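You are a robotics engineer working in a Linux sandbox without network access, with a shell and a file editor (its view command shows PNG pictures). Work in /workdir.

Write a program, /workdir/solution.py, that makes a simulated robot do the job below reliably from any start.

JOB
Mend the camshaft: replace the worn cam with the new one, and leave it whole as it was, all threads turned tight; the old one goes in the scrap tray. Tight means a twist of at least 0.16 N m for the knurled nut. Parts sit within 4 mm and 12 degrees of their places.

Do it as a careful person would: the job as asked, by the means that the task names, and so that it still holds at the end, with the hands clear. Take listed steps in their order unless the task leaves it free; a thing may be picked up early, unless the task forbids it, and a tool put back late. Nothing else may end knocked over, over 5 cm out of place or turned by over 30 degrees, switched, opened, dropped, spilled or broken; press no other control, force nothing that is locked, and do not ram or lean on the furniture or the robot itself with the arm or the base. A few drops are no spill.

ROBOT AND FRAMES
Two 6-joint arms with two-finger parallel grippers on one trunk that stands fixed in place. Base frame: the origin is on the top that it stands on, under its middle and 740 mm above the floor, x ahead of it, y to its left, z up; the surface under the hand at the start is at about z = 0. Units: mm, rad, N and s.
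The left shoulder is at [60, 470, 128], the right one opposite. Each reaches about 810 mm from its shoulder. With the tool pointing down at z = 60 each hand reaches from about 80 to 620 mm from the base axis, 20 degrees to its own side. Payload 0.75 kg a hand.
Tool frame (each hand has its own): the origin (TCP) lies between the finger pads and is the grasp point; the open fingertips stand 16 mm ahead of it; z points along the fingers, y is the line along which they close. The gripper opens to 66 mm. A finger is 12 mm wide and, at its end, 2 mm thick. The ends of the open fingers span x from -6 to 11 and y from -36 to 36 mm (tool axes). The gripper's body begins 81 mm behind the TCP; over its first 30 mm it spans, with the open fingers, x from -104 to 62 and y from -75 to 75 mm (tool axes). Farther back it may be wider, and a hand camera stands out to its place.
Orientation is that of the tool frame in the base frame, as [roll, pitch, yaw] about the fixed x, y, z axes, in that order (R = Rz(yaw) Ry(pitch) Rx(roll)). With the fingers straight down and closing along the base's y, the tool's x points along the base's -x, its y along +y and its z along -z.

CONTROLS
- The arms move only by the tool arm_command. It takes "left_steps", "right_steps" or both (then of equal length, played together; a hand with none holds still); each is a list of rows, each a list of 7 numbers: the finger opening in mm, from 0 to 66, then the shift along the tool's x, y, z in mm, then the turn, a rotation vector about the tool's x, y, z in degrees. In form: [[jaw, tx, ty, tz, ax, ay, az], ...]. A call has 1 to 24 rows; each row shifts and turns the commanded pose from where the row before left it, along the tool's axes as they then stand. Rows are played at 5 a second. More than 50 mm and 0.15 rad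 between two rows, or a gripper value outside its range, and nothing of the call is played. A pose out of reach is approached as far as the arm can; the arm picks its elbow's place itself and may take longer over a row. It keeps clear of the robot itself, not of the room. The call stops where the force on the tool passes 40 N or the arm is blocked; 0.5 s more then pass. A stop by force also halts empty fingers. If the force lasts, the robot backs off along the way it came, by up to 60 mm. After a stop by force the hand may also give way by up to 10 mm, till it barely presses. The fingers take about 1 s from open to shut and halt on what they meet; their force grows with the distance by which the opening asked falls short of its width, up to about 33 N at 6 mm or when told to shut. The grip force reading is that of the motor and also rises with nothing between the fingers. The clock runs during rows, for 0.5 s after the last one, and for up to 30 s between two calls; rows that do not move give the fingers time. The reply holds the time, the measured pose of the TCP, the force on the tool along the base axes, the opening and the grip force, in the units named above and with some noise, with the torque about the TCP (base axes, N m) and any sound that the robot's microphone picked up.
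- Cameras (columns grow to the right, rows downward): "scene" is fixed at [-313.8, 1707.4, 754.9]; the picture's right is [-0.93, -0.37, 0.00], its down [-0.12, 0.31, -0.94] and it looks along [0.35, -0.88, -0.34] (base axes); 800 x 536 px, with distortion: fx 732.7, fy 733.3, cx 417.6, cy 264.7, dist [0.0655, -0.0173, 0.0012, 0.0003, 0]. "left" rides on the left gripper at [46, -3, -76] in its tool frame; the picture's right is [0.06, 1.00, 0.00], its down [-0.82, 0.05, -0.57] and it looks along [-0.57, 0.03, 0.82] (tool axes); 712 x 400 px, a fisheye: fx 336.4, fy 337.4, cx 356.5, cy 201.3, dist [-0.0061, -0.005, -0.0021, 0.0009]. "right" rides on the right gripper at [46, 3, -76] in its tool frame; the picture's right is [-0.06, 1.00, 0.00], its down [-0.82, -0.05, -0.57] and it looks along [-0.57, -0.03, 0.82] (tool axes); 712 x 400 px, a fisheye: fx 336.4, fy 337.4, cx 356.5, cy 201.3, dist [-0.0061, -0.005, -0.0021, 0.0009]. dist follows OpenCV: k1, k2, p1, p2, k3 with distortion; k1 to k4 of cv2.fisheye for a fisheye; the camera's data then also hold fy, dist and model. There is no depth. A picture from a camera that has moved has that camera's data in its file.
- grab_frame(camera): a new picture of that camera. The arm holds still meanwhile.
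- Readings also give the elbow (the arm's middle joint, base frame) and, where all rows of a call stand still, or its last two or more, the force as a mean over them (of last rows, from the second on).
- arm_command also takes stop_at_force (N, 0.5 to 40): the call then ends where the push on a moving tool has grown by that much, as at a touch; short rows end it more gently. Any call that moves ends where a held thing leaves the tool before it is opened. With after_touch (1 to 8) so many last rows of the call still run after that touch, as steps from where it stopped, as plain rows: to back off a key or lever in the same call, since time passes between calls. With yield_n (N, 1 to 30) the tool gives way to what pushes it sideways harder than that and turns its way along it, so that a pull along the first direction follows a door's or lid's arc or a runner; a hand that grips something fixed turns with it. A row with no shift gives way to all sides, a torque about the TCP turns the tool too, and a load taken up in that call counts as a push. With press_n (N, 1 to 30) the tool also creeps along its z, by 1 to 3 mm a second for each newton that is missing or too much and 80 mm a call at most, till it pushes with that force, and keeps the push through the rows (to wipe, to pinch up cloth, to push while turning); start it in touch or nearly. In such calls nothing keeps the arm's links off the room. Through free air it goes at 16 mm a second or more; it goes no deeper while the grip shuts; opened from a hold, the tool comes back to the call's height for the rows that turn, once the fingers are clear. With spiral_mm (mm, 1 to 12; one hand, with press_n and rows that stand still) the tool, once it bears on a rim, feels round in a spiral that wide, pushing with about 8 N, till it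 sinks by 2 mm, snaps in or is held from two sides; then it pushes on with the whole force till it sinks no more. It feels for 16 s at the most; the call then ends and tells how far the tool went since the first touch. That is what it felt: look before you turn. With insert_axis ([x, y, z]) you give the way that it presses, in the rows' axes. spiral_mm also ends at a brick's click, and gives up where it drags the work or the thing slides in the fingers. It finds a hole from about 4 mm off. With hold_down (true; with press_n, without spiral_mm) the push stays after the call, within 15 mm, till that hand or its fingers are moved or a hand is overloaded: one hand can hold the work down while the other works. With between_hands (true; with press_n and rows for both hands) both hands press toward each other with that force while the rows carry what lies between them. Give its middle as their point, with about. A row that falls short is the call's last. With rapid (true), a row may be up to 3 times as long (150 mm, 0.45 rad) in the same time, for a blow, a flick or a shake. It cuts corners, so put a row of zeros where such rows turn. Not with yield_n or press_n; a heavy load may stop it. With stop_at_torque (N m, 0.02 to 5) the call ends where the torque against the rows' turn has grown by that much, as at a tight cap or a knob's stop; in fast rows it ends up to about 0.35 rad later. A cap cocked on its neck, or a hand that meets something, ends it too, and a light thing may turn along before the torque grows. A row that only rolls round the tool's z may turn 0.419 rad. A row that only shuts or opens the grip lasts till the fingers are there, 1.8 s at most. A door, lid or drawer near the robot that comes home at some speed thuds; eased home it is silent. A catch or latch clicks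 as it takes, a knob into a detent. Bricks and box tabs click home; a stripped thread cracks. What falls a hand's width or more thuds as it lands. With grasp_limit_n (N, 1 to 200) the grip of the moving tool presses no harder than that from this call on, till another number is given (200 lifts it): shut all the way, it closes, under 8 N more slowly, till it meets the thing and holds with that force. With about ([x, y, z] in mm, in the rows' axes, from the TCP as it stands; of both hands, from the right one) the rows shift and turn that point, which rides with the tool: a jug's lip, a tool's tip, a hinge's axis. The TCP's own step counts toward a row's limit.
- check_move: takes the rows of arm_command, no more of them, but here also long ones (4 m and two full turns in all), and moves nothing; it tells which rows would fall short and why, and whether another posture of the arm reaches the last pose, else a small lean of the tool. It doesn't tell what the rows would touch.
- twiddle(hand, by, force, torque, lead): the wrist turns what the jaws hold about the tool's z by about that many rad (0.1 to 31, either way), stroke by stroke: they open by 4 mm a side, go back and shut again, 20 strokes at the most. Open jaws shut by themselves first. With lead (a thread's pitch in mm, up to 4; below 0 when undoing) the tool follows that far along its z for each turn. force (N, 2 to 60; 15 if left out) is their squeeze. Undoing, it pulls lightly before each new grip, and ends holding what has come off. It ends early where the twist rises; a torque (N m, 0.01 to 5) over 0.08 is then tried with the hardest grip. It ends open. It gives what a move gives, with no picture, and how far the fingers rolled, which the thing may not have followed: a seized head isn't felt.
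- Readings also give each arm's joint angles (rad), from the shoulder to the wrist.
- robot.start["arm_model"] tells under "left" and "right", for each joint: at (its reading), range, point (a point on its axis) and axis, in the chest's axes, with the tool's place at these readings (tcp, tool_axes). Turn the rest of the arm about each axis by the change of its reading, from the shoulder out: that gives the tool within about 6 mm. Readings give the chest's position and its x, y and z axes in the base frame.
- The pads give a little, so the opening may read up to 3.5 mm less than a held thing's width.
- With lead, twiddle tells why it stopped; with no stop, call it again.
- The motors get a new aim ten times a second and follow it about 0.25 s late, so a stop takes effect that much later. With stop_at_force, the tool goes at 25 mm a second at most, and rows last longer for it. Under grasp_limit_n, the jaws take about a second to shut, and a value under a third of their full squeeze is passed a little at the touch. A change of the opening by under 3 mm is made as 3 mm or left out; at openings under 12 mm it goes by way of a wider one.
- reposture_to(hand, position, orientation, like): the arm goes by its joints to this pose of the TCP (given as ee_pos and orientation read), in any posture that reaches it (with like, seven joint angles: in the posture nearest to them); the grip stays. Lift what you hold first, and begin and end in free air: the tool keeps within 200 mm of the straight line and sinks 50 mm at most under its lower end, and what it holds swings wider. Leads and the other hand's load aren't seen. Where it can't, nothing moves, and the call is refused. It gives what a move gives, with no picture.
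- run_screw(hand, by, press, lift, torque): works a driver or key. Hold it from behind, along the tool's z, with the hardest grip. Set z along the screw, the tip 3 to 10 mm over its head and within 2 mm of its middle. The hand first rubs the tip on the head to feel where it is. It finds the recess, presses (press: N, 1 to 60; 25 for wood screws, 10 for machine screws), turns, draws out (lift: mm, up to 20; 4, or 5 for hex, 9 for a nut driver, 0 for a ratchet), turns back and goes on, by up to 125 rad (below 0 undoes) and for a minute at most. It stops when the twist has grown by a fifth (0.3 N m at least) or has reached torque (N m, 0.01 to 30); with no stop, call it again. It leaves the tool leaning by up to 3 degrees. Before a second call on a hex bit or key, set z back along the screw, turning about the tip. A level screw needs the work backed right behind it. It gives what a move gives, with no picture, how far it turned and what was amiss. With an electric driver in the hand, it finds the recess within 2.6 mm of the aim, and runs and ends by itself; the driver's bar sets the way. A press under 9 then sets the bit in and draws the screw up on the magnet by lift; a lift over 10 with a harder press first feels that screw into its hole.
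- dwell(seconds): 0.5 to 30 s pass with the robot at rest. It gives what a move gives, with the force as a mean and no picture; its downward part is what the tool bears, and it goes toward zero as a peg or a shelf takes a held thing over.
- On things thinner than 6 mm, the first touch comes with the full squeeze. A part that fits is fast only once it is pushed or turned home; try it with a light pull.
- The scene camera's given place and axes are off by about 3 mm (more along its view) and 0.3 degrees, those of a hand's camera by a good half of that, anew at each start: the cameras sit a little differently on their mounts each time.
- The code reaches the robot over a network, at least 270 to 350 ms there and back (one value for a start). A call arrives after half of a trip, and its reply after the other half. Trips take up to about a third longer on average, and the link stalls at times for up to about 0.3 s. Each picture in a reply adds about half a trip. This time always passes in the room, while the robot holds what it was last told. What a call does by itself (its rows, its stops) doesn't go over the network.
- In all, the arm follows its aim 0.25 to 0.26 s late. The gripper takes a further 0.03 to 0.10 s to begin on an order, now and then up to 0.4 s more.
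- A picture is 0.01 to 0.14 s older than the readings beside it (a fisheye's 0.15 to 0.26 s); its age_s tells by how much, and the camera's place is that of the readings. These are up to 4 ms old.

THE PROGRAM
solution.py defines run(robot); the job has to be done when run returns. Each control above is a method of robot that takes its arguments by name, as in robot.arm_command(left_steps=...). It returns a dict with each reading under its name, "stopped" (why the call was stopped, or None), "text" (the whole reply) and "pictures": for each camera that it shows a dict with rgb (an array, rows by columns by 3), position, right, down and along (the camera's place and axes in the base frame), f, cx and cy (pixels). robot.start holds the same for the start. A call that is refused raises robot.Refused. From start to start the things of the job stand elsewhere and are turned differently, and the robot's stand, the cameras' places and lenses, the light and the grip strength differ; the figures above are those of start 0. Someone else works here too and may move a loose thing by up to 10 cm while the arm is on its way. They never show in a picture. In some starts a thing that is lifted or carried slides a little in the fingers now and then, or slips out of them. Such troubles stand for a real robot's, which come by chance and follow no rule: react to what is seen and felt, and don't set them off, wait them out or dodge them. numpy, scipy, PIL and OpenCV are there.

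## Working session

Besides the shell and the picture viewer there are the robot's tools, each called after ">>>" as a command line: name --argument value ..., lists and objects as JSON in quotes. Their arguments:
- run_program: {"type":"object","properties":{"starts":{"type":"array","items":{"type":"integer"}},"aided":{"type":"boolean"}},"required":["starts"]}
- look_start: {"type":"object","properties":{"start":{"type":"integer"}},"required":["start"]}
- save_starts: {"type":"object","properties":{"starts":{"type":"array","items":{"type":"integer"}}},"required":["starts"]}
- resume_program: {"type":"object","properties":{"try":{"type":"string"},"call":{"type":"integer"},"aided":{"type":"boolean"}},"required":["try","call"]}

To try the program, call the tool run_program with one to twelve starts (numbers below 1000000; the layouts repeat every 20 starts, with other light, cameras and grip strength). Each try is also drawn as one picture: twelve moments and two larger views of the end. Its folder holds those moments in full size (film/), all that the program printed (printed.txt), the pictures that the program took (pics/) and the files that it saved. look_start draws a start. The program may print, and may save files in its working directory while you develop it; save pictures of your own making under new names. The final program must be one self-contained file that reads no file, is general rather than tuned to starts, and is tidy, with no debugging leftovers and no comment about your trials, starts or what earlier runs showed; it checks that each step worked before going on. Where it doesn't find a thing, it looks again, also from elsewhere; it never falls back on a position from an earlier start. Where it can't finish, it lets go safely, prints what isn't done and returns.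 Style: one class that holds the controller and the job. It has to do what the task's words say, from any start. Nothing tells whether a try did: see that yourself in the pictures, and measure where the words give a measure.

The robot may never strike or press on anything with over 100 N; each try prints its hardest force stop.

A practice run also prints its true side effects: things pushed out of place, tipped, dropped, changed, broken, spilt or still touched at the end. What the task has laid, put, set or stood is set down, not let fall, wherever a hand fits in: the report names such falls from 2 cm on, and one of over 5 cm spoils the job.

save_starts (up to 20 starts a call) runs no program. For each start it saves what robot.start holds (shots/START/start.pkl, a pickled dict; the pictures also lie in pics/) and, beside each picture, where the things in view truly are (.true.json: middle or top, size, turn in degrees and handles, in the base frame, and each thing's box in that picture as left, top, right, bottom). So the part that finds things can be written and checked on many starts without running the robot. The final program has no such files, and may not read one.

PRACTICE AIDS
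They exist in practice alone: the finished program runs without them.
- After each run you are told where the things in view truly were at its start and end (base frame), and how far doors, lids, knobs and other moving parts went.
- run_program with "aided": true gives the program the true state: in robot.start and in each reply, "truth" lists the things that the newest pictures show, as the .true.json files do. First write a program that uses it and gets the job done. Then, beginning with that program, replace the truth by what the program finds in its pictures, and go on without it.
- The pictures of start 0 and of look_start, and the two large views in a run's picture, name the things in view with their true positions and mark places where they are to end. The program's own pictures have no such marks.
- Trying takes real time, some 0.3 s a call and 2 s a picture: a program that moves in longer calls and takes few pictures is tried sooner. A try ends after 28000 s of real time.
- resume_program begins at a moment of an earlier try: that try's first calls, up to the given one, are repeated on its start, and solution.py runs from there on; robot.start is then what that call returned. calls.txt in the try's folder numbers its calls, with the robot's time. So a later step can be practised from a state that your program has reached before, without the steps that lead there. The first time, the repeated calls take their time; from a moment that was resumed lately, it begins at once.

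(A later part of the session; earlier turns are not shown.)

```bash
cd /workdir && sed -n 1,520p core.py
```

```text
"""Replace the worn cam of a camshaft.

The left hand undoes the nut, parks the parts that lie above the worn cam, and stacks them again over the new one.
The right hand takes the worn cam to the scrap tray. The arms' readings are too rough for such work, so each arm
keeps estimating its own errors from what its camera sees of the housing. Lengths are in mm, angles in rad.
"""
import itertools
from contextlib import suppress
from types import SimpleNamespace as Record

import cv2
import numpy as np
from scipy import ndimage
from scipy.spatial.transform import Rotation

OPEN = 66.0
TIP = 16.0
# The middle of the pads lies this far along the tool's x.
PAD_MIDDLE = 2.5
OVERTURNED = np.diag([-1.0, 1, -1, 1])


# ---------------------------------------------------------------- geometry

def rigid(shift=(0, 0, 0), turn=(0, 0, 0)):
    """The 4x4 pose with this shift and rotation vector."""
    pose = np.eye(4)
    pose[:3, :3] = cv2.Rodrigues(np.array(turn, float))[0]
    pose[:3, 3] = shift
    return pose


def framed(origin, axes):
    """The 4x4 pose with this origin and these three axes."""
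    return rigid(origin, Rotation.from_matrix(np.transpose(axes)).as_rotvec())


def upright(x, y, z=0.0, yaw=0.0):
    return rigid((x, y, z), (0, 0, yaw))


def invert(pose):
    back = np.eye(4)
    back[:3, :3] = pose[:3, :3].T
    back[:3, 3] = -pose[:3, 3] @ pose[:3, :3]
    return back


def between(first, second):
    """The shift and rotation vector that lead from one pose to another, in the axes of the first."""
    step = invert(first) @ second
    return np.r_[step[:3, 3], Rotation.from_matrix(step[:3, :3]).as_rotvec()]


def apart(first, second):
    """The distance and the angle between two poses."""
    return np.linalg.norm(between(first, second).reshape(2, 3), axis=1)


def stepped(pose, step):
    return pose @ rigid(step[:3], step[3:])


def carry(pose, points):
    return np.asarray(points, float) @ pose[:3, :3].T + pose[:3, 3]


def raised(pose, height):
    return rigid((0, 0, height)) @ pose


def levelled(pose):
    return upright(*pose[:3, 3], heading(pose))


def wrap(angle):
    return (angle + np.pi) % (2 * np.pi) - np.pi


def heading(pose):
    return np.arctan2(pose[1, 0], pose[0, 0])


def pointing_down(point, yaw):
    """The tool at this point, fingers straight down, its camera looking toward the given direction."""
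    return upright(*point, yaw) @ OVERTURNED


def forward(arm, joints, jacobian=False):
    """The tool's pose, by the arm's own model, at these joint angles."""
    pose, lines = np.eye(4), []
    for axis, point, angle in zip(arm.axes, arm.points, joints - arm.rest):
        lines.append((pose[:3, :3] @ axis, carry(pose, point)))
        step = rigid(turn=axis * angle)
        step[:3, 3] = point - step[:3, :3] @ point
        pose = pose @ step
    pose = pose @ arm.tool
    if not jacobian:
        return pose
    axes, points = np.array(lines).transpose(1, 0, 2)
    return pose, np.c_[np.cross(axes, pose[:3, 3] - points), axes].T


def inverse(arm, goal, joints):
    """The joint angles near the given ones that put the tool at the goal, or None."""
    joints = np.array(joints, float)
    for _ in range(40):
        pose, jacobian = forward(arm, joints, True)
        miss = (between(pose, goal).reshape(2, 3) @ pose[:3, :3].T).ravel()
        if np.abs(miss[:3]).max() < 0.01 and np.abs(miss[3:]).max() < 1e-4:
            return joints
        step = np.linalg.lstsq(jacobian, miss, rcond=None)[0]
        joints += step * min(1.0, 0.4 / np.abs(step).max())
    return None


# ---------------------------------------------------------------- the arms

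# How far each joint trails its command: by friction, by weight, and over how short a way back the friction turns round.
FRICTION = np.array([2.5, 11.0, 8.0, 2.0, 3.6, 3.8]) * 1e-3
SAG = np.array([0.0, -14.0, -7.5, 0.0, 0.0, 0.0]) * 1e-3
REVERSAL = np.array([2.0, 6.0, 6.0, 4.0, 6.0, 5.0]) * 1e-3
# What is unknown about an arm: its joint zeros, its camera's mount, its foot, and where it sees the housing.
ZEROS, MOUNT, FOOT, HOUSING = slice(0, 6), slice(6, 12), slice(12, 15), slice(15, 18)
SPREAD = np.r_[[0.015] * 3, [0.04] * 3, [1.5] * 3, [0.004] * 3, [3.0] * 3, 15, 15, 0.15]
# What those errors leave unexplained in a sighting.
PLAY = np.diag([0.25] * 3 + [0.002] * 3) ** 2


def base_pose(arm, errors=None):
    """The robot's base in the housing's frame, which is the frame of all true poses."""
    errors = arm.errors if errors is None else errors
    x, y, yaw = errors[HOUSING]
    return invert(upright(x, y, 0, yaw)) @ rigid(errors[FOOT])


def tool_pose(arm, joints, errors=None):
    """Where the tool truly is at these joint readings."""
    errors = arm.errors if errors is None else errors
    return base_pose(arm, errors) @ forward(arm, joints + errors[ZEROS])


def mount_pose(arm, errors):
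    return stepped(arm.mount, errors[MOUNT])


def camera_pose(arm, joints, errors=None):
    errors = arm.errors if errors is None else errors
    return tool_pose(arm, joints, errors) @ mount_pose(arm, errors)


def outward(arm, points):
    """The level way from the arm's shoulder to a point, or to each of several."""
    return np.asarray(points)[..., :2] - carry(base_pose(arm), arm.shoulder)[:2]


def bearing(arm, point):
    return np.arctan2(*outward(arm, point)[::-1])


def joints_for(arm, goal, near=None):
    """The joint readings at which the tool truly is at the goal, or None if that is out of easy reach."""
    goal = invert(base_pose(arm)) @ goal
    behind_the_post = goal[0, 3] < arm.shoulder[0] and goal[1, 3] * arm.side < 0
    if behind_the_post:
        return None
    if near is None:
        out = goal[:2, 3] - arm.shoulder[:2]
        near = np.array([np.arctan2(out[1], out[0]) * arm.axes[0, 2], 0.2, 1.4, 0, np.pi - 1.6, 0])
        near[5] = between(forward(arm, near), goal)[5] * arm.axes[5] @ arm.tool[:3, 2]
    joints = inverse(arm, goal, near)
    if joints is None:
        return None
    joints -= arm.errors[ZEROS]
    return joints if ((joints > arm.limits[:, 0]) & (joints < arm.limits[:, 1])).all() else None


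def reaching(arm, goal, most_lean=0.6):
    """Joint readings for the tool at the goal, leaning outward no more than it has to; None if it can't."""
    across = bearing(arm, goal[:3, 3]) - np.pi / 2
    for lean in np.arange(0, most_lean + 0.01, 0.05):
        leaning = rigid(turn=(lean * np.cos(across), lean * np.sin(across), 0)) @ goal
        leaning[:3, 3] = goal[:3, 3]
        joints = joints_for(arm, leaning)
        if joints is not None and joints[2] > arm.limits[2, 0] + 0.1:
            return joints
    return None


def drawn_in(arm, joints, share):
    """Joint readings for the tool as it is at the given ones, but nearer to the shoulder by this share; or None."""
    pose = tool_pose(arm, joints)
    return reaching(arm, upright(*(-share * outward(arm, pose[:3, 3]))) @ pose)


def can_work_at(arm, pose):
    """Whether the hand reaches this pose, and a little above it, with room to spare in its joints."""
    postures = [joints_for(arm, raised(pose, height)) for height in (0, 45)]
    return all(joints is not None and joints[2] > arm.limits[2, 0] + 0.15 and joints[4] > 0.35 and abs(joints[5]) < 2.75
               for joints in postures)


def wrist_turn(arm, poses):
    """For each pose of the tool, how far its camera looks away from straight ahead of the shoulder."""
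    out = outward(arm, poses[:, :3, 3])
    return abs(wrap(np.arctan2(-poses[:, 1, 0], -poses[:, 0, 0]) - np.arctan2(out[:, 1], out[:, 0])))


def burden(arm, joints):
    """The share of its usual sag and friction that each joint has in this posture."""
    return np.array([1, np.linalg.norm(forward(arm, joints)[:2, 3] - arm.shoulder[:2]) / 400, 1, 1, 1, 1])


def eased(rows):
    """Shares of a way, one a row, that start and end gently and otherwise keep the pace of so many rows."""
    weights = np.r_[0.5, np.ones(max(int(np.ceil(rows - 1.3)), 0)), 0.55, 0.25]
    return np.cumsum(weights) / weights.sum()


def assume_housing(arm, x, y, yaw):
    """Start the arm's estimate of where the housing stands in the base frame."""
    arm.prior[HOUSING] = arm.errors[HOUSING] = x, y, yaw


def loosen(arm, share):
    """Allow for the housing having moved since it was last seen, by this share of the first doubt about its place."""
    leeway = np.zeros(len(SPREAD))
    leeway[HOUSING] = share * SPREAD[HOUSING]
    arm.covariance = arm.covariance + np.diag(leeway ** 2)
    arm.prior, arm.prior_covariance, arm.sightings = arm.errors.copy(), arm.covariance, []


def foresee(arm, joints):
    """Where the arm's camera should see the housing at these joint readings (with none: its own tool).

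    Gives that pose and how it moves with each of the arm's errors.
    """
    pose, *nudged = [invert(mount_pose(arm, errors) if joints is None else camera_pose(arm, joints, errors))
                     for errors in (arm.errors, *(arm.errors + np.diag(SPREAD * 1e-4)))]
    return pose, np.transpose([between(pose, other) for other in nudged]) / (SPREAD * 1e-4)


def expect(arm, joints=None):
    """The foreseen pose and its covariance."""
    pose, slopes = foresee(arm, joints)
    return pose, slopes @ arm.covariance @ slopes.T + PLAY


def calibrate(arm, fit, joints=None):
    """Take in one more sighting and estimate the arm's errors anew from all of them."""
    doubt = np.linalg.inv(fit.knowledge + np.linalg.inv(PLAY) * 1e-6) + PLAY
    arm.sightings = arm.sightings + [(joints, fit.pose, np.linalg.inv(doubt))]
    for turn in range(3):
        knowledge = np.linalg.inv(arm.prior_covariance)
        pull = knowledge @ (arm.prior - arm.errors)
        for joints, seen, weight in arm.sightings:
            pose, slopes = foresee(arm, joints)
            miss = between(pose, seen)
            trust = 1 / (1 + miss @ weight @ miss / 16) if turn else 1.0
            knowledge += trust * slopes.T @ weight @ slopes
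            pull += trust * slopes.T @ weight @ miss
        arm.covariance = np.linalg.inv(knowledge)
        arm.errors = arm.errors + arm.covariance @ pull


# ---------------------------------------------------------------- pictures

BLUR = 0.3
# How far edges are sought, in pixels, round by round.
SHARP, SOFT = (7, 4, 3, 2), (14, 10, 7, 6)


def ramp(value, none, full):
    return np.clip((value - none) / (full - none), 0, 1)


def table_colour(rgb):
    """The commonest tan of a picture: all other colours are judged against it, whatever the light."""
    pixels = cv2.blur(rgb, (5, 5))[::4, ::4].reshape(-1, 3)
    pixels = pixels[(pixels[:, 1] > 60) & (pixels.max(1) < 250)]
    tints = np.log((pixels[:, ::2] + 4) / (pixels[:, 1:2] + 4))
    counts, reds, blues = np.histogram2d(*tints.T, (40, 35), ((-0.1, 0.3), (-0.43, -0.08)))
    warm_enough = reds[:-1, None] - blues[None, :-1] > 0.1
    peak = np.unravel_index(np.argmax(ndimage.gaussian_filter(counts, 1.5) * warm_enough), counts.shape)
    tan = np.linalg.norm(tints - [reds[peak[0]], blues[peak[1]]], axis=1) < 0.05
    return np.median(pixels[tan], axis=0) if tan.any() else np.array([150.0, 142, 117])


def shades_of(tone):
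    """For each colour that matters, how much each pixel looks like it (0 to 1)."""
    r, g, b = cv2.split(cv2.GaussianBlur(tone, (0, 0), 0.8))
    red, yellow, warm, light = np.log(r / g), np.log(g / b), np.log(r / b), (r + g + b) / 3
    tan = ramp(abs(red), 0.12, 0.06) * ramp(warm, -0.17, -0.07) * ramp(warm, 0.28, 0.14)
    plain = ramp(warm, -0.07, -0.17) * ramp(warm, -0.75, -0.55) * ramp(abs(red + 0.08), 0.3, 0.18)
    dark = ramp(light, 0.55, 0.35) * ramp(abs(red), 0.5, 0.3) * ramp(warm, 0.5, 0.25)
    return dict(
        table=tan * ramp(light, 0.3, 0.45), grey=plain * ramp(light, 0.35, 0.55), white=plain * ramp(light, 0.95, 1.35),
        dark=dark, steel=np.maximum(plain, dark), light=3 * np.log(np.minimum(np.minimum(r, g), b)),
        red=ramp(red, 0.25, 0.5) * ramp(yellow, 0.4, 0.2), green=ramp(red, -0.25, -0.5) * ramp(yellow, -0.2, -0.05),
        golden=ramp(yellow, 0.12, 0.4) * ramp(red, -0.25, -0.1))


def project(view, points):
    """Pixels of points that are given in the camera's frame."""
    off = np.hypot(points[..., 0], points[..., 1]) + 1e-9
    angle = np.minimum(np.arctan2(off, points[..., 2]), 1.5)
    bent = angle * np.polyval([*view.dist[::-1], 1], angle * angle)
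    return points[..., :2] * (bent / off)[..., None] * view.focus + view.centre


def sample(image, pixels, outside=0):
    grid = pixels.reshape(-1, pixels.shape[-2], 2).astype(np.float32)
    values = [cv2.remap(image, grid[first:first + 30000], None, cv2.INTER_LINEAR, borderValue=(outside,) * 4)
              for first in range(0, len(grid), 30000)]
    return np.concatenate(values).reshape(pixels.shape[:-1] + image.shape[2:])


def cover(view, corners, margin=3):
    """Mark what a convex body, given by its corners in the camera's frame, hides."""
    mask = np.zeros(view.clear.shape, np.uint8)
    for low, high in zip(*[np.linspace(*corners, 7)[first:first + 6] for first in (0, 1)]):
        pixels = project(view, np.vstack([low, high, (low + np.roll(low, 1, 0)) / 2, (high + np.roll(high, 1, 0)) / 2]))
        cv2.fillConvexPoly(mask, cv2.convexHull(pixels.round().astype(np.int32)), 1)
    view.clear[cv2.dilate(mask, np.ones((2 * margin + 1,) * 2)) > 0] = 0


def unmasked(view):
    return Record(**{**vars(view), "clear": np.ones_like(view.clear)})


def make_view(picture, tool, width):
    """A picture made ready for the searches. `tool` is the tool's pose in the camera's frame."""
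    rgb = picture["rgb"].astype(np.float32)
    tone = ((rgb + 8) / (table_colour(rgb) + 8)).astype(np.float32)
    view = Record(tone=tone, shades=shades_of(tone), focus=np.array([picture["f"], picture["fy"]]),
                  centre=np.array([picture["cx"], picture["cy"]]), dist=np.array(picture["dist"]))
    rows, columns = np.indices(rgb.shape[:2])
    view.clear = (np.hypot(columns - view.centre[0], rows - view.centre[1]) < 1.03 * view.focus[0]).astype(np.float32)
    for side in (-1, 1):
        cover(view, carry(tool, (FINGER + [0, width / 2, 0]) * [1, side, 1]))
    return view


def support(view, patches, pose, trials):
    """How well the picture bears out a thing's coloured patches, for trial steps away from a pose (camera frame)."""
    turns = pose[:3, :3] @ Rotation.from_rotvec(trials[:, 3:]).as_matrix()
    shifts = carry(pose, trials[:, :3])
    total = np.zeros(len(trials))
    for points, shade, weight in patches:
        if len(points):
            pixels = project(view, points @ turns.transpose(0, 2, 1) + shifts[:, None])
            likeness = 0.3 + (view.shades[shade] - 0.3) * view.clear
            total += weight * sample(likeness, pixels, 0.3).mean(1)
    return total / sum(max(weight, 0) for _, _, weight in patches)


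def shifts(extent, spacing, turns=(0.0,)):
    """Trial steps over a level square, each with these turns about the upright."""
    line = np.arange(-extent, extent + 0.01, spacing)
    x, y, turn = (values.ravel() for values in np.meshgrid(line, line, turns))
    return np.c_[x, y, np.zeros((len(x), 3)), turn]


def guesses(view, world, thing, middle, extent, count=5):
    """The likeliest poses of a thing that stands level within `extent` of a pose, with their scores, the best first.

    `world` is the frame of that pose as seen from the camera.
    """
    round_patches, turned_patches = thing.patches(None)
    spacing = thing.radius / 6
    trials, found = shifts(extent, spacing), []
    scores = support(view, round_patches, world @ middle, trials) - 3e-4 * np.hypot(*trials[:, :2].T)
    for _ in range(count):
        step = trials[np.argmax(scores)]
        scores[np.hypot(*(trials - step)[:, :2].T) < thing.radius] = -np.inf
        place, near = stepped(middle, step), shifts(spacing, spacing / 2, thing.turns)
        fits = support(view, round_patches + turned_patches, world @ place, near)
        found.append((fits.max(), stepped(place, near[np.argmax(fits)])))
    return found


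def home_in(view, patches, pose, spread):
    """The step from a pose at which the patches fit best, by rounds of trials drawn from its covariance."""
    draw, mean, scatter = np.random.default_rng(0), np.zeros(6), spread
    stiffness = np.linalg.inv(spread)
    for _ in range(7):
        trials = draw.multivariate_normal(mean, scatter, 400, method="eigh")
        score = support(view, patches, pose, trials) - 0.004 * ((trials @ stiffness) * trials).sum(1)
        best = trials[np.argsort(-score)[:40]]
        mean, scatter = best.mean(0), 1.3 * np.cov(best.T) + 0.002 * spread
    return mean


def edge_offsets(view, pixels, normals, shade, reach):
    """How far along its outward normal each edge point is seen (nan: not at all).

    The shade is the one inside the edge; "any" takes every change of colour, and None means a thin dark line.
    """
    along = np.arange(-reach - 4, reach + 4.1, 0.5)
    lines = pixels[:, None] + normals[:, None] * along[:, None]
    beside = normals[:, None, ::-1] * [1, -1]
    tone = np.mean([sample(view.tone, lines + side * beside) for side in (-1, 0, 1)], axis=0)
    likeness = sample(view.shades.get(shade, view.shades["light"]), lines)
    inner, outer = np.roll(likeness, 5, 1), np.roll(likeness, -5, 1)
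    if shade:
        slope = np.linalg.norm(ndimage.gaussian_filter1d(tone, 1.5, axis=1, order=1), axis=2)
        strength = slope if shade == "any" else slope * ramp(inner - outer, 0.1, 0.35)
    else:
        dip = ndimage.gaussian_filter1d(tone.mean(2), 1.5, axis=1, order=2)
        strength = 2 * dip * ramp(np.minimum(inner, outer) - likeness, 0.05, 0.2)
    peak = np.argmax((strength * (1 - 0.5 * (along / (reach + 4)) ** 2))[:, 8:-8], axis=1) + 8
    rows = np.arange(len(peak))
    before, top, after = (strength[rows, peak + shift] for shift in (-1, 0, 1))
    offset = along[peak] + 0.25 * (before - after) / np.minimum(before - 2 * top + after, -1e-6)
    found = (top > 0.012) & (top >= np.maximum(before, after)) & (sample(view.clear, lines)[rows, peak] > 0.99)
    return np.where(found, offset, np.nan)


def fit_edges(view, outline, pose, spread, step=None, reaches=SHARP):
    """Fit a thing's edges to the picture.

    `outline(eye)` lists the edges that show from a place in the thing's frame. `pose` (camera frame) and its covariance
    `spread` tell what is known before. Blur shifts each kind of edge a little, and that is fitted along with the pose.
    """
    step = np.zeros(6) if step is None else step.copy()
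    nudges = np.diag([0.1] * 3 + [1e-3] * 3)
    for reach in reaches:
        now = stepped(pose, step)
        edges = outline(invert(now)[:3, 3])
        slopes, offsets = [np.zeros((0, 6 + len(edges)))], [np.zeros(0)]
        for (points, tangents, outward, shade), kind in zip(edges, np.eye(len(edges))):
            if not len(points):
                continue
            pixels = project(view, carry(now, points))
            normals = (project(view, carry(now, points + 0.1 * tangents)) - pixels)[:, ::-1] * [1, -1]
            normals *= np.sign(((project(view, carry(now, points + 0.1 * outward)) - pixels) * normals).sum(1))[:, None]
            normals /= np.linalg.norm(normals, axis=1)[:, None] + 1e-12
            shown = np.minimum(*(sample(view.clear, pixels + side * normals) for side in (3, -3))) > 0.99
            moves = [((project(view, carry(stepped(pose, step + nudge), points)) - pixels) * normals).sum(1)
                     / nudge.sum() for nudge in nudges]
            slopes.append(np.c_[np.transpose(moves), np.tile(kind * bool(shade), (len(points), 1))][shown])
            offsets.append(edge_offsets(view, pixels, normals, shade, reach)[shown])
        slopes, offsets = np.vstack(slopes), np.concatenate(offsets)
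        sought, found = len(offsets), np.isfinite(offsets)
        slopes, offsets, change = slopes[found], offsets[found], np.zeros(slopes.shape[1])
        stiffness = np.eye(len(change)) / BLUR ** 2
        stiffness[:6, :6] = np.linalg.inv(spread)
        for scale in np.geomspace(reach, reach / 5, 8):
            weights = 1 / (1 + ((offsets - slopes @ change) / scale) ** 2) ** 2 / 0.6 ** 2
            knowledge = slopes.T @ (slopes * weights[:, None])
            change = np.linalg.solve(knowledge + stiffness, slopes.T @ (weights * offsets) - stiffness[:, :6] @ step)
        step += change[:6]
    lost_to_blur = knowledge[:6, 6:] @ np.linalg.solve((knowledge + stiffness)[6:, 6:], knowledge[6:, :6])
    good = int((abs(offsets - slopes @ change) < 0.4 * reaches[-1]).sum())
    return Record(pose=stepped(pose, step), step=step, knowledge=knowledge[:6, :6] - lost_to_blur,
                  good=good, sought=sought, share=good / max(sought, 1))


def fit_thing(view, thing, pose, spread, starts=()):
    """Fit a thing near a pose (camera frame): by its colours if the pose is rough, then by its edges.

    `starts` are further steps from which to try the edges.
    """
    rough = np.sqrt(np.trace(spread[:3, :3])) > 2
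    step = home_in(view, sum(thing.patches(invert(pose)[:3, 3]), []), pose, spread) if rough else np.zeros(6)
    fits = [fit_edges(view, thing.outline, pose, spread, start, thing.reaches) for start in (step, *starts)]
    fit = max(fits, key=lambda fit: fit.good)
    fit.sure = fit.share > 0.6 and fit.good > thing.least_edges
    return fit


def spread_about(pose, sizes):
    """The covariance, in a pose's own axes, of errors of these sizes along and about the axes of its frame."""
    axes = np.kron(np.eye(2), pose[:3, :3])
    return axes.T @ np.diag(sizes) ** 2 @ axes


def bands(part, eye):
    """Patches just inside and just outside the outline that a part has from this eye."""
    outer_edges = [geometry for *geometry, shade in part.any_outline(eye) if shade == part.kind]
    points, tangents, outward = map(np.vstack, zip(*outer_edges))
    aside = np.cross(tangents, eye - points)
    aside *= (2 * np.sign((aside * outward).sum(1)) / np.linalg.norm(aside, axis=1))[:, None]
    return [(points - aside, part.kind, 1), (points + aside, part.kind, -1)]


def fit_lie(views, worlds, part, lie, spot):
    """Fit a part that lies in a certain way near a spot to several views. `worlds` give the spot's frame in each."""
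    best, steps = (-np.inf, None), shifts(14, 2)
    for yaw in np.radians(np.arange(0, 360, 10) if part.lobed or abs(lie[2, 2]) < 0.9 else [0]):
        place = upright(*spot, yaw) @ lie
        trials = steps @ np.kron(np.eye(2), place[:3, :3])
        scores = sum(support(view, bands(part, invert(world @ place)[:3, 3]), world @ place, trials)
                     for view, world in zip(views, worlds))
        best = max(best, (scores.max(), stepped(place, trials[np.argmax(scores)])), key=lambda pair: pair[0])
    place = best[1]
    spread = spread_about(place, [2.5, 2.5, 3, 0.04, 0.04, 0.12])
    fits = [fit_edges(view, part.any_outline, world @ place, spread) for view, world in zip(views, worlds)]
    good, sought = sum(fit.good for fit in fits), sum(fit.sought for fit in fits)
    return Record(place=settled(lie, stepped(place, np.mean([fit.step for fit in fits], axis=0))), lie=lie,
                  score=good - 0.7 * (sought - good) + 100 * best[0],
                  sure=good > 0.55 * sought and good > 40 * len(views) and best[0] > 0.45 * len(views))


# ---------------------------------------------------------------- what the things look like

UP = np.array([0.0, 0, 1])
# One finger from its tip back, y counted outward from the pad (tool frame).
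FINGER = np.array([[[-1.6, 0, 16], [8.4, 0, 16], [8.4, 2, 16], [-1.6, 2, 16]],
                   [[-19, 0, -76], [28, 0, -76], [28, 55, -76], [-19, 55, -76]]], float)
# The housing's frame stands on the table under the shaft, with x toward the column of switches.
DIAL_RADIUS, DIAL_HEIGHT = 58.0, 50.5
FLANGE = ((-62.0, -85, 0), (86.0, 85, 5))
BODY = ((-62.0, -64, 5), (84, 64, 50))
SWITCHES = ((52.0, -16, 50), (79, 16, 158))
PLATE = ((80.0, -21.8, 50), (84.0, 21.8, 158))
STACK = ((-25.0, -25, 60), (25, 25, 172))
TRAY = ((-64.0, -54, 0), (64, 54, 35))
TRAY_FLOOR = 4.0
TRAY_WALLS = [((-65, -55, 0), (-59, 55, 35)), ((59, -55, 0), (65, 55, 35)),
```

```bash
cd /workdir && sed -n 520,960p core.py
```

```text
TRAY_WALLS = [((-65, -55, 0), (-59, 55, 35)), ((59, -55, 0), (65, 55, 35)),
              ((-65, -55, 0), (65, -49, 35)), ((-65, 49, 0), (65, 55, 35))]
# The robot's own post and the feet of its arms, in the base frame.
STAND = [((-42, -42, 0), (42, 42, 50)), ((-32, -28, 0), (28, 28, 120)),
         ((-55, -16, 0), (6, 16, 200)), ((-130, -16, 0), (-20, 16, 420)),
         *(((back, y - half, 0), (front, y + half, top)) for y in (470, -470)
           for back, front, half, top in ((-40, 160, 98, 16), (-5, 125, 65, 200), (-135, 0, 55, 55)))]
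# How a hand can be tilted with its fingertips on the table. The farthest two lie a quarter turn apart.
TILTS = np.radians([0, 15, -15, 27, -27, 39, -39, -51])
HEX_TOP, NUT_SEAT, NUT_START, STUD_TOP, PITCH = 156.0, 156.0, 164.0, 171.4, 1.25


def ring(radius, height, count=24):
    angles = np.linspace(0, 2 * np.pi, count, endpoint=False)
    return np.c_[radius * np.cos(angles), radius * np.sin(angles), np.full(count, float(height))]


def polygon(corners, height, spacing):
    """Points along the sides of a level polygon, and their outward directions. The corners go anticlockwise."""
    points, normals = [], []
    for first, second in zip(corners, np.roll(corners, -1, 0)):
        side = np.append(second - first, 0)
        count = max(int(np.linalg.norm(side) / spacing) - 1, 1)
        points += [np.append(first, height) + side * share for share in np.arange(1, count + 1) / (count + 1)]
        normals += [np.cross(side, UP) / np.linalg.norm(side)] * count
    return np.array(points), np.array(normals)


def rectangle(box, height, margin=0.0, spacing=8.0):
    (x0, y0, _), (x1, y1, _) = np.add(box, [[-margin], [margin]])
    return polygon(np.array([[x0, y0], [x1, y0], [x1, y1], [x0, y1]]), height, spacing)


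def unhidden(eye, points, boxes, margin=1.5):
    """Which points can be seen from the eye past these boxes."""
    free = np.ones(len(points), bool)
    rays = eye - points + 1e-9
    for low, high in boxes:
        first, second = (np.subtract(low, margin) - points) / rays, (np.add(high, margin) - points) / rays
        free &= np.maximum(first, second).min(1) < np.maximum(np.minimum(first, second).max(1), 0)
    return free


def edge(points, outward, shade, shown=slice(None), tangents=None):
    tangents = np.cross(UP, outward) if tangents is None else tangents
    return points[shown], tangents[shown], outward[shown], shade


def circle(radius, height, count):
    return edge(ring(radius, height, count), ring(1, 0, count), "any")


def silhouette(eye, points, outward, bottom, top):
    """Lift the points of an upright body's footprint to the height at which the eye sees its outline."""
    facing = ((eye - points) * outward).sum(1) > 0
    return np.c_[points[:, :2], np.where(facing == (eye[2] > top), bottom, top)]


def housing_outline(eye):
    tall = [STACK, SWITCHES, PLATE]
    rim = ring(DIAL_RADIUS, DIAL_HEIGHT, 90)
    spokes = np.vstack([ring(radius, DIAL_HEIGHT, 6) for radius in np.arange(26, 37, 2)])
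    across = np.cross(UP, spokes) / np.hypot(*spokes[:, :2].T)[:, None]
    flange, flange_out = rectangle(FLANGE, 0, spacing=6)
    flange = silhouette(eye, flange, flange_out, 0, FLANGE[1][2])
    plate, plate_out = rectangle(PLATE, PLATE[1][2], spacing=2)
    far = (((eye - plate) * plate_out).sum(1) < 0) & (plate_out[:, 0] > -0.5)
    stud = ring(3.08, STUD_TOP, 14)
    return [edge(rim, ring(1, 0, 90), "light", unhidden(eye, rim, tall)),
            edge(spokes, across, None, unhidden(eye, spokes, tall)),
            edge(flange, flange_out, "grey", unhidden(eye, flange, tall + [BODY]) & (flange_out[:, 1] != 0)),
            edge(plate, plate_out, "grey", far & unhidden(eye, plate, [STACK])),
            edge(stud, ring(1, 0, 14), "grey", np.full(14, np.hypot(*eye[:2]) < 0.7 * (eye[2] - STUD_TOP)))]


def housing_patches(eye):
    """Coloured patches of the assembled unit: those that are round about the shaft, and the others."""
    tall = [STACK, SWITCHES, PLATE]
    around = np.vstack([rectangle(FLANGE, 0, margin, 22)[0] for margin in (7, 22)])
    column = np.vstack([rectangle(SWITCHES, height, -8, 6)[0] + [3, 0, 0] for height in (110, 158)])
    patches = [(np.vstack([ring(43, DIAL_HEIGHT, 16), ring(55, DIAL_HEIGHT)]), "white", 3, tall),
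               (ring(63, DIAL_HEIGHT), "white", -1, tall), (ring(63, DIAL_HEIGHT), "grey", 1, tall),
               (np.vstack([ring(13, 173, 10), ring(20, 154, 12)]), "golden", 2, []),
               (rectangle(FLANGE, 5, -6, 22)[0], "grey", 2, tall), (around, "table", 2, tall + [BODY]),
               (column, "dark", 1, [STACK])]
    patches = [(points if eye is None else points[unhidden(eye, points, boxes, 0)], shade, weight)
               for points, shade, weight, boxes in patches]
    return patches[:4], patches[4:]


def tray_patches(eye):
    inside, around = rectangle(TRAY, 18, -10, 14)[0], rectangle(TRAY, 18, 20, 14)[0]
    return ([(np.vstack([ring(20, 18, 6), ring(45, 18, 14)]), "steel", 2), (ring(105, 18), "table", 1)],
            [(inside, "steel", 2), (inside, "dark", 1), (around, "table", 2)])


def tray_outline(eye):
    rim, out = rectangle(TRAY, 0, spacing=4)
    off_the_corners = (TRAY[1][:2] - abs(rim[:, :2])).max(1) > 12
    return [edge(silhouette(eye, rim, out, 0, TRAY[1][2]), out, "steel", off_the_corners)]


def make_housing():
    return Record(name="camshaft unit", kind="unit", outline=housing_outline, patches=housing_patches,
                  radius=DIAL_RADIUS, turns=np.radians(np.arange(-60, 61, 6)), reaches=SHARP, least_edges=45,
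                  place=np.eye(4), boxes=[FLANGE, BODY, SWITCHES, PLATE, STACK])


def make_tray():
    return Record(name="scrap tray", kind="tray", outline=tray_outline, patches=tray_patches, radius=TRAY[1][0],
                  turns=np.radians(np.arange(-90, 90, 6)), reaches=SOFT, least_edges=48, place=None, boxes=TRAY_WALLS)


def drum(eye, rim, out, bottom, top, shade):
    """The outline of an upright body with this footprint, from any side: along its rims and along its two flanks."""
    facing = ((eye - rim) * out).sum(1) > 0
    flanks = np.flatnonzero(facing != np.roll(facing, 1)).repeat(5)
    points = rim[flanks] + np.resize(np.linspace(bottom + 1, top - 1, 5), len(flanks))[:, None] * UP
    return [edge(silhouette(eye, rim, out, bottom, top), out, shade),
            edge(points, out[flanks], shade, tangents=np.tile(UP, (len(flanks), 1)))]


def beside(eye, edges, radius, bottom, top):
    """Those parts of some edges that are seen neither before nor behind a cylinder round the z axis."""
    kept = []
    for points, tangents, out, shade in edges:
        rays = points - eye + 1e-9
        limits = np.sort((np.array([[bottom], [top]]) - eye[2]) / rays[:, 2], axis=0)
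        nearest = np.clip(-(rays[:, :2] @ eye[:2]) / (rays[:, :2] ** 2).sum(1), *limits)
        kept.append(edge(points, out, shade, np.hypot(*(eye + nearest[:, None] * rays)[:, :2].T) > radius, tangents))
    return kept


def make_part(name, shade, seat, rim, height, outline, any_outline, pitches, turned_patches=(), neck=0.0):
    """A part of the stack, with the footprint `rim` above its neck. Its frame lies in the middle of its underside.

    `outline` lists the edges that tell its pose best while it lies face up, `any_outline` those for any way of lying.
    `pitches` are the angles, in degrees from face up, at which it may come to rest or to lean after a fall.
    """
    radius, seat = -rim[:, 0].min(), upright(0, 0, seat)
    face = np.vstack([ring(radius - 2.5, height, 20), ring(11.5, height, 10)])

    def patches(eye):
        around = ring(radius + 8, height / 2)
        if eye is not None:
            around = silhouette(eye, ring(radius + 3, 0), ring(1, 0), neck, height)
        return [(face, shade, 2), (around[3:-2] if turned_patches else around, shade, -2)], list(turned_patches)

    part = Record(name=name, kind=shade, radius=radius, neck=neck, height=height, lobed=bool(turned_patches), rim=rim,
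                  hull=np.vstack([rim + neck * UP, rim + height * UP, ring(12, 0)]),
                  boxes=[((-radius, -radius, 0), (rim[:, 0].max(), radius, height))],
                  outline=outline, any_outline=any_outline, patches=patches, reaches=SHARP, least_edges=25,
                  seat=seat, place=seat, lie=np.eye(4), tumbled=False)
    part.turns = np.radians(np.arange(0, 360, 6) if part.lobed else [0])
    part.lies = [resting(part, rigid(turn=(0, pitch, 0))) for pitch in np.radians(pitches)]
    part.grips = grips_on(part, np.eye(4), [0])
    return part


def make_nut():
    rim, out = ring(16.9, 0, 72), ring(1, 0, 72)

    def outline(eye):
        return [edge(silhouette(eye, rim, out, 3.2, 16.5), out, "any"), circle(5.2, 17, 20)]

    def any_outline(eye):
        knurl = beside(eye, drum(eye, rim, out, 4.3, 16.5, "golden"), 13.5, 0, 4)
        collar = beside(eye, drum(eye, ring(12.9, 0, 36), out[::2], 0, 4, "golden"), 17, 4, 17)
        return knurl + collar + ([circle(5, 17, 20)] if eye[2] > 17 else [circle(5, 0, 20), circle(12.6, 0, 36)])

    return make_part("nut", "golden", NUT_START, ring(17, 0), 17, outline, any_outline, (0, 50, 90, 130, 180), neck=3)


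def make_spacer(name, seat):
    """While a spacer lies flat, its sides mirror whatever is round it, so only the edges of its face count."""
    def outline(eye):
        return [circle(15.65, 10 * (eye[2] > 10), 60), circle(8.8, 10 * (eye[2] > 10), 30)]

    def any_outline(eye):
        return drum(eye, ring(15.9, 0, 48), ring(1, 0, 48), 0, 10, "steel") + outline(eye)

    return make_part(name, "steel", seat, ring(16, 0), 10, outline, any_outline, (0, 50, 90))


def make_cam(name, shade, seat):
    """A cam, with its lobe along its x."""
    corners = ring(1, 0, 72) * np.interp(abs(wrap(np.arange(72) * np.pi / 36)), np.radians([20, 35]), [31, 23])[:, None]
    rim, out = polygon(corners[:, :2], 0, 9)
    bore, bore_out = polygon(ring(8.5, 0, 6)[:, :2], 11, 1.5)
    arrow, arrow_out = polygon(np.array([[29, 0], [13.5, 5.8], [13.5, -5.8]]), 11, 1.7)

    def outline(eye):
        side_hidden = ((eye - rim) * out).sum(1) < 0
        return [edge(silhouette(eye, rim, out, 0, 11), out, shade, side_hidden | (np.linalg.norm(eye) > 230)),
                edge(bore, -bore_out, shade, ((eye - bore) * bore_out).sum(1) > 0), edge(arrow, -arrow_out, shade)]

    def any_outline(eye):
        return drum(eye, rim, out, 0, 11, shade) + [edge(bore * [1, 1, eye[2] > 11], bore_out, "any"),
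                                                    edge(arrow, -arrow_out, "any", np.full(len(arrow), eye[2] > 40))]

    lobe = np.array([[x, y, 11] for x in (23, 27) for y in (-9, -5.5, 5.5, 9)], float)
    mark = np.array([[15.5, -2.5, 11], [15.5, 2.5, 11], [19, 0, 11], [22, 0, 11]])
    turned_patches = [(lobe, shade, 1), (mark, shade, -1)]
    cam = make_part(name, shade, seat, corners, 11, outline, any_outline, (0, 90, 180), turned_patches)
    cam.noted = False
    # On edge, a cam stands on its lobe or has rolled till the lobe's corner stops it.
    cam.lies += [resting(cam, cam.lies[1] @ upright(0, 0, 0, roll)) for roll in np.radians([62, -62])]
    return cam


def middle(part, place):
    return carry(place, (0, 0, part.height / 2))


def underside(part, place):
    return carry(place, part.hull)[:, 2].min()


def face_up(place):
    return place[2, 2] > 0.7


def resting(part, place):
    """The part turned as at this place, but with its middle over the origin and resting on the table."""
    return rigid((*-middle(part, place)[:2], -underside(part, place))) @ place


def settled(lie, place):
    """The pose nearest to this place in which a part lies in this way."""
    return levelled(place @ invert(lie)) @ lie


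def grips_on(part, place, tilts):
    """The tool's poses, in the part's frame, for holding it across a level diameter where it lies.

    The hand is tilted about that diameter by each of the given angles, in the positive ones with its camera on top.
    """
    flat, grips = abs(place[2, 2]) > 0.7, []
    if not flat:
        yaws = np.arctan2(place[1, 2], place[0, 2]) + np.array([0, np.pi])
    else:
        yaws = heading(place) + np.radians([0, 30, -30, 180, 150, -150] if part.lobed else np.arange(0, 360, 30))
    for tilt, yaw in itertools.product(tilts, yaws):
        frame, depth = upright(*middle(part, place), yaw), 5 if flat else 8
        if flat:
            tips_above_rim = 1.5 + 5 * (np.cos(tilt) + abs(np.sin(tilt)))
            frame[2, 3] = underside(part, place) + part.neck * face_up(place) + tips_above_rim
        across = carry(invert(frame) @ place, part.hull)[:, 1]
        grips.append(frame @ rigid((0, (across.min() + across.max()) / 2, 0), (0, tilt, 0))
                     @ OVERTURNED @ rigid((-PAD_MIDDLE, 0, depth - TIP)))
    return invert(place) @ grips


def span(part, grip):
    """How wide the part is between the fingers."""
    return np.ptp(part.hull @ grip[:3, 1])


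def opening_for(part):
    """How wide to open the fingers round a loose part."""
    return min(2 * part.radius + 24, OPEN)


def tipped(part, place, grip):
    """How the part lies once the hand that holds it so has tilted as far as it can, the way that turns its face up."""
    tool = place @ grip
    ends = [resting(part, rigid(turn=tool[:3, 1] * (limit - np.arcsin(tool[2, 0]))) @ place)
            for limit in (TILTS.min(), TILTS.max())]
    return max(ends, key=lambda end: end[2, 2])


def tipping_grips(part, place):
    """The grips by which a part on edge can be laid over, and one on its face stood on edge, a cam on its lobe."""
    grips = grips_on(part, place, TILTS)
    lobe, _, face = np.transpose([tipped(part, place, grip)[2, :3] for grip in grips])
    return grips[face > 0.6 if place[2, 2] > -0.7 else (face > -0.05) & ((lobe < -0.95) | (not part.lobed))]


def shaft_grips(part, place):
    """The grips that keep the fingers off the switches with the part at this place on the shaft, the handiest first."""
    along = (place @ part.grips)[:, 0, 0]
    order = np.argsort(along)
    return part.grips[order[abs(along[order]) > abs(along).max() - 0.05] if part.lobed else order]


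def on_shaft(part):
    return part.place is not None and np.hypot(*part.place[:2, 3]) < 10


def finger_outline(eye):
    """The tips of the open fingers and the flanks next to them (tool frame)."""
    back, edges = np.linspace(2, 22, 11)[:, None], []
    far, near, outer = FINGER[0, :3] + [0, OPEN / 2, 0]
    for side in ([1, 1, 1], [1, -1, 1]):
        for points, outward in ((np.linspace(far, near, 10)[1:-1], [0, -1, 0]),
                                (far + back * [-0.18, 0, -1], [-1, -1, 0]),
                                (outer + back * [0.17, 0.5, -1], [1, 0, 0])):
            edges.append(edge(points * side, np.tile(outward, (len(points), 1)) * side, "dark",
                              tangents=np.gradient(points, axis=0) * side))
    return edges


def hand_points(width):
    """Points on the outside of a hand that is open this wide (tool frame)."""
    fingers = [(x * (1 + back / 45), side * (width / 2 + 3 + 0.55 * back), TIP - back)
               for back in (0, 12, 24, 36, 52, 70) for x in (-6, 11) for side in (-1, 1)]
    body = [(x, y, -72) for x in np.linspace(-106, 68, 8) for y in np.linspace(-77, 77, 7)]
    wrist = [(x, y, z) for z, x0, x1, half in ((-115, -106, 75, 77), (-165, -60, 60, 60), (-220, -60, 60, 60))
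             for x in (x0, 0, x1) for y in (-half, 0, half) if x or y]
    return np.array([(0, 0, TIP + 2)] + fingers + body + wrist)


def gap_to_box(points, box):
    return np.linalg.norm(np.maximum(np.maximum(box[0] - points, points - box[1]), 0), axis=-1)


# ---------------------------------------------------------------- the job

# Where a hand looks over the table from and where it waits: x, y (to the hand's own side) and z in the base frame.
LOOKOUTS = ((120, 330, 320), (260, 250, 320), (180, 120, 310), (380, 170, 310), (20, 200, 310))
REST = (260, 470, 330)
# The map of the table: the size of a cell, and how far it reaches from the shaft.
CELL, MAP_REACH = 5.0, 600.0
TALL = 270.0
# The room that a swinging hand should keep, and the detours to get it. Each stop on a detour is given by three shares:
# of the arm's way, of the wrist's turn, and of the way in toward the shoulder.
MARGIN = 14.0
DETOURS = ([], [(0.5, 0.5, 0.2)], [(0.5, 0.5, 0.4)], [(0.5, 0, 0)], [(0.5, 1, 0)],
           [(0, 0, 0.25)], [(1, 1, 0.25)], [(0, 0, 0.25), (1, 1, 0.25)])
# Shifts of a hand that looks for the housing, each with how much the housing may have moved if it comes to that look.
GLANCES = (((0, 0, 0), 0.04), ((25, 0, -20), 0.2), ((40, 130, -60), 0.5), ((40, -130, -60), 0.5))
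# A part's underside is free of the shaft at this height.
ABOVE_STUD = 190.0
# How far the wrist turns the nut with one grip.
STROKE = 5.6
# The twist at which the nut has come down on the stack, and the twist to tighten it to (N m).
SNUG, TIGHT = 0.14, 0.32


class Stuck(Exception):
    """The job cannot go on."""


class Dropped(Exception):
    """A part has left the fingers."""


class CamshaftRepair:
    def __init__(self, robot):
        self.robot = robot
        self.left, self.right = self.describe("left", 1), self.describe("right", -1)
        self.take_in(robot.start)
        self.housing, self.tray = make_housing(), make_tray()
        self.nut = make_nut()
        self.nut.place = upright(0, 0, NUT_SEAT)
        self.upper_parts = [make_cam("yellow cam", "golden", 143), make_spacer("upper spacer", 133),
                            make_cam("green cam", "green", 122.4), make_spacer("lower spacer", 112.2)]
        self.worn, self.new = (make_cam(name, "red", 101.4) for name in ("worn cam", "new cam"))
        self.new.place = None
        self.stand = Record(kind="stand", radius=42, boxes=STAND, place=None)
        self.things = [self.housing, self.stand, self.tray, self.nut, *self.upper_parts, self.worn, self.new]
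        self.table = Record(place=np.eye(4), bare=None, room=None)
        self.busy = None

    # ------------------------------------------------------------ moving

    def describe(self, hand, side):
        start = self.robot.start
        model = start["arm_model"][hand]
        chest = rigid(start["chest position"])
        limits = np.array(model["range"])
        real = limits[:, 1] > limits[:, 0]
        axes, points = np.array(model["axis"])[real], carry(chest, model["point"])[real]
        limits = limits[real] + [0.08, -0.08]
        limits[2, 0] = 0.4
        picture = start["pictures"][hand]
        camera = framed(picture["position"], [picture["right"], picture["down"], picture["along"]])
        return Record(
            hand=hand, side=side, real=real, limits=limits, rest=np.array(model["at"])[real], points=points,
            shoulder=points[1], axes=axes / np.linalg.norm(axes, axis=1)[:, None],
            tool=chest @ framed(model["tcp"], model["tool_axes"]), mount=invert(self.read_pose(start, hand)) @ camera,
            prior=np.zeros(len(SPREAD)), prior_covariance=np.diag(SPREAD ** 2), sightings=[],
            errors=np.zeros(len(SPREAD)), covariance=np.diag(SPREAD ** 2),
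            sag=SAG.copy(), friction=FRICTION.copy(), aim=None, jaw=OPEN, load=None, grip=None)

    @staticmethod
    def read_pose(reply, hand):
        return rigid(reply[hand + "_ee_pos"], Rotation.from_euler("xyz", reply[hand + "_orientation"]).as_rotvec())

    def take_in(self, reply):
        self.reply = reply
        for arm in (self.left, self.right):
            rough = np.array(reply[arm.hand + "_joint angles"])[arm.real]
            fine = inverse(arm, self.read_pose(reply, arm.hand), rough)
            arm.joints = rough if fine is None else fine
            arm.width = reply[arm.hand + "_width"]

    @staticmethod
    def where(arm):
        return tool_pose(arm, arm.joints)

    def pressing(self, arm):
        return np.linalg.norm(self.reply[arm.hand + "_contact_force"]) > 15

    def anchor(self, arm):
        """Make the commanded pose, from which all rows count, a known one. If that is refused, the hand first rises."""
        for _ in range(5):
            arm.aim = forward(arm, arm.joints + arm.sag * burden(arm, arm.joints))
            like = np.zeros(len(arm.real))
            like[arm.real] = arm.joints
            try:
                return self.take_in(self.robot.reposture_to(
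                    hand=arm.hand, position=arm.aim[:3, 3].tolist(),
                    orientation=Rotation.from_matrix(arm.aim[:3, :3]).as_euler("xyz").tolist(), like=like.tolist()))
            except self.robot.Refused:
                self.play(arm, [np.r_[20 * UP @ arm.aim[:3, :3], 0, 0, 0]])
        raise Stuck(f"the {arm.hand} arm is hemmed in")

    def play(self, arm, steps, **options):
        rows = [[float(arm.jaw), *map(float, step[:3]), *map(float, np.degrees(step[3:]))] for step in steps]
        self.take_in(self.robot.arm_command(**{arm.hand + "_steps": rows}, **options))
        for step in steps:
            arm.aim = stepped(arm.aim, step)

    def command(self, arm, steps, **options):
        """Play steps (shift and rotation vector in the tool's axes). Tells whether they ran to their end."""
        for first in range(0, len(steps), 24):
            self.play(arm, steps[first:first + 24], **options)
            cut_short = self.reply["stopped"] or any("out of reach" in key for key in self.reply)
            if cut_short or "press_n" in options:
                self.anchor(arm)
            if arm.load and arm.width < 2 * arm.load.radius - 12:
                arm.load.place, arm.load = levelled(self.where(arm) @ arm.grip), None
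                raise Dropped
            if cut_short:
                return False
        return True

    def follow(self, arm, path):
        """Run through joint readings, aiming beyond each by the joints' sag and friction.
```

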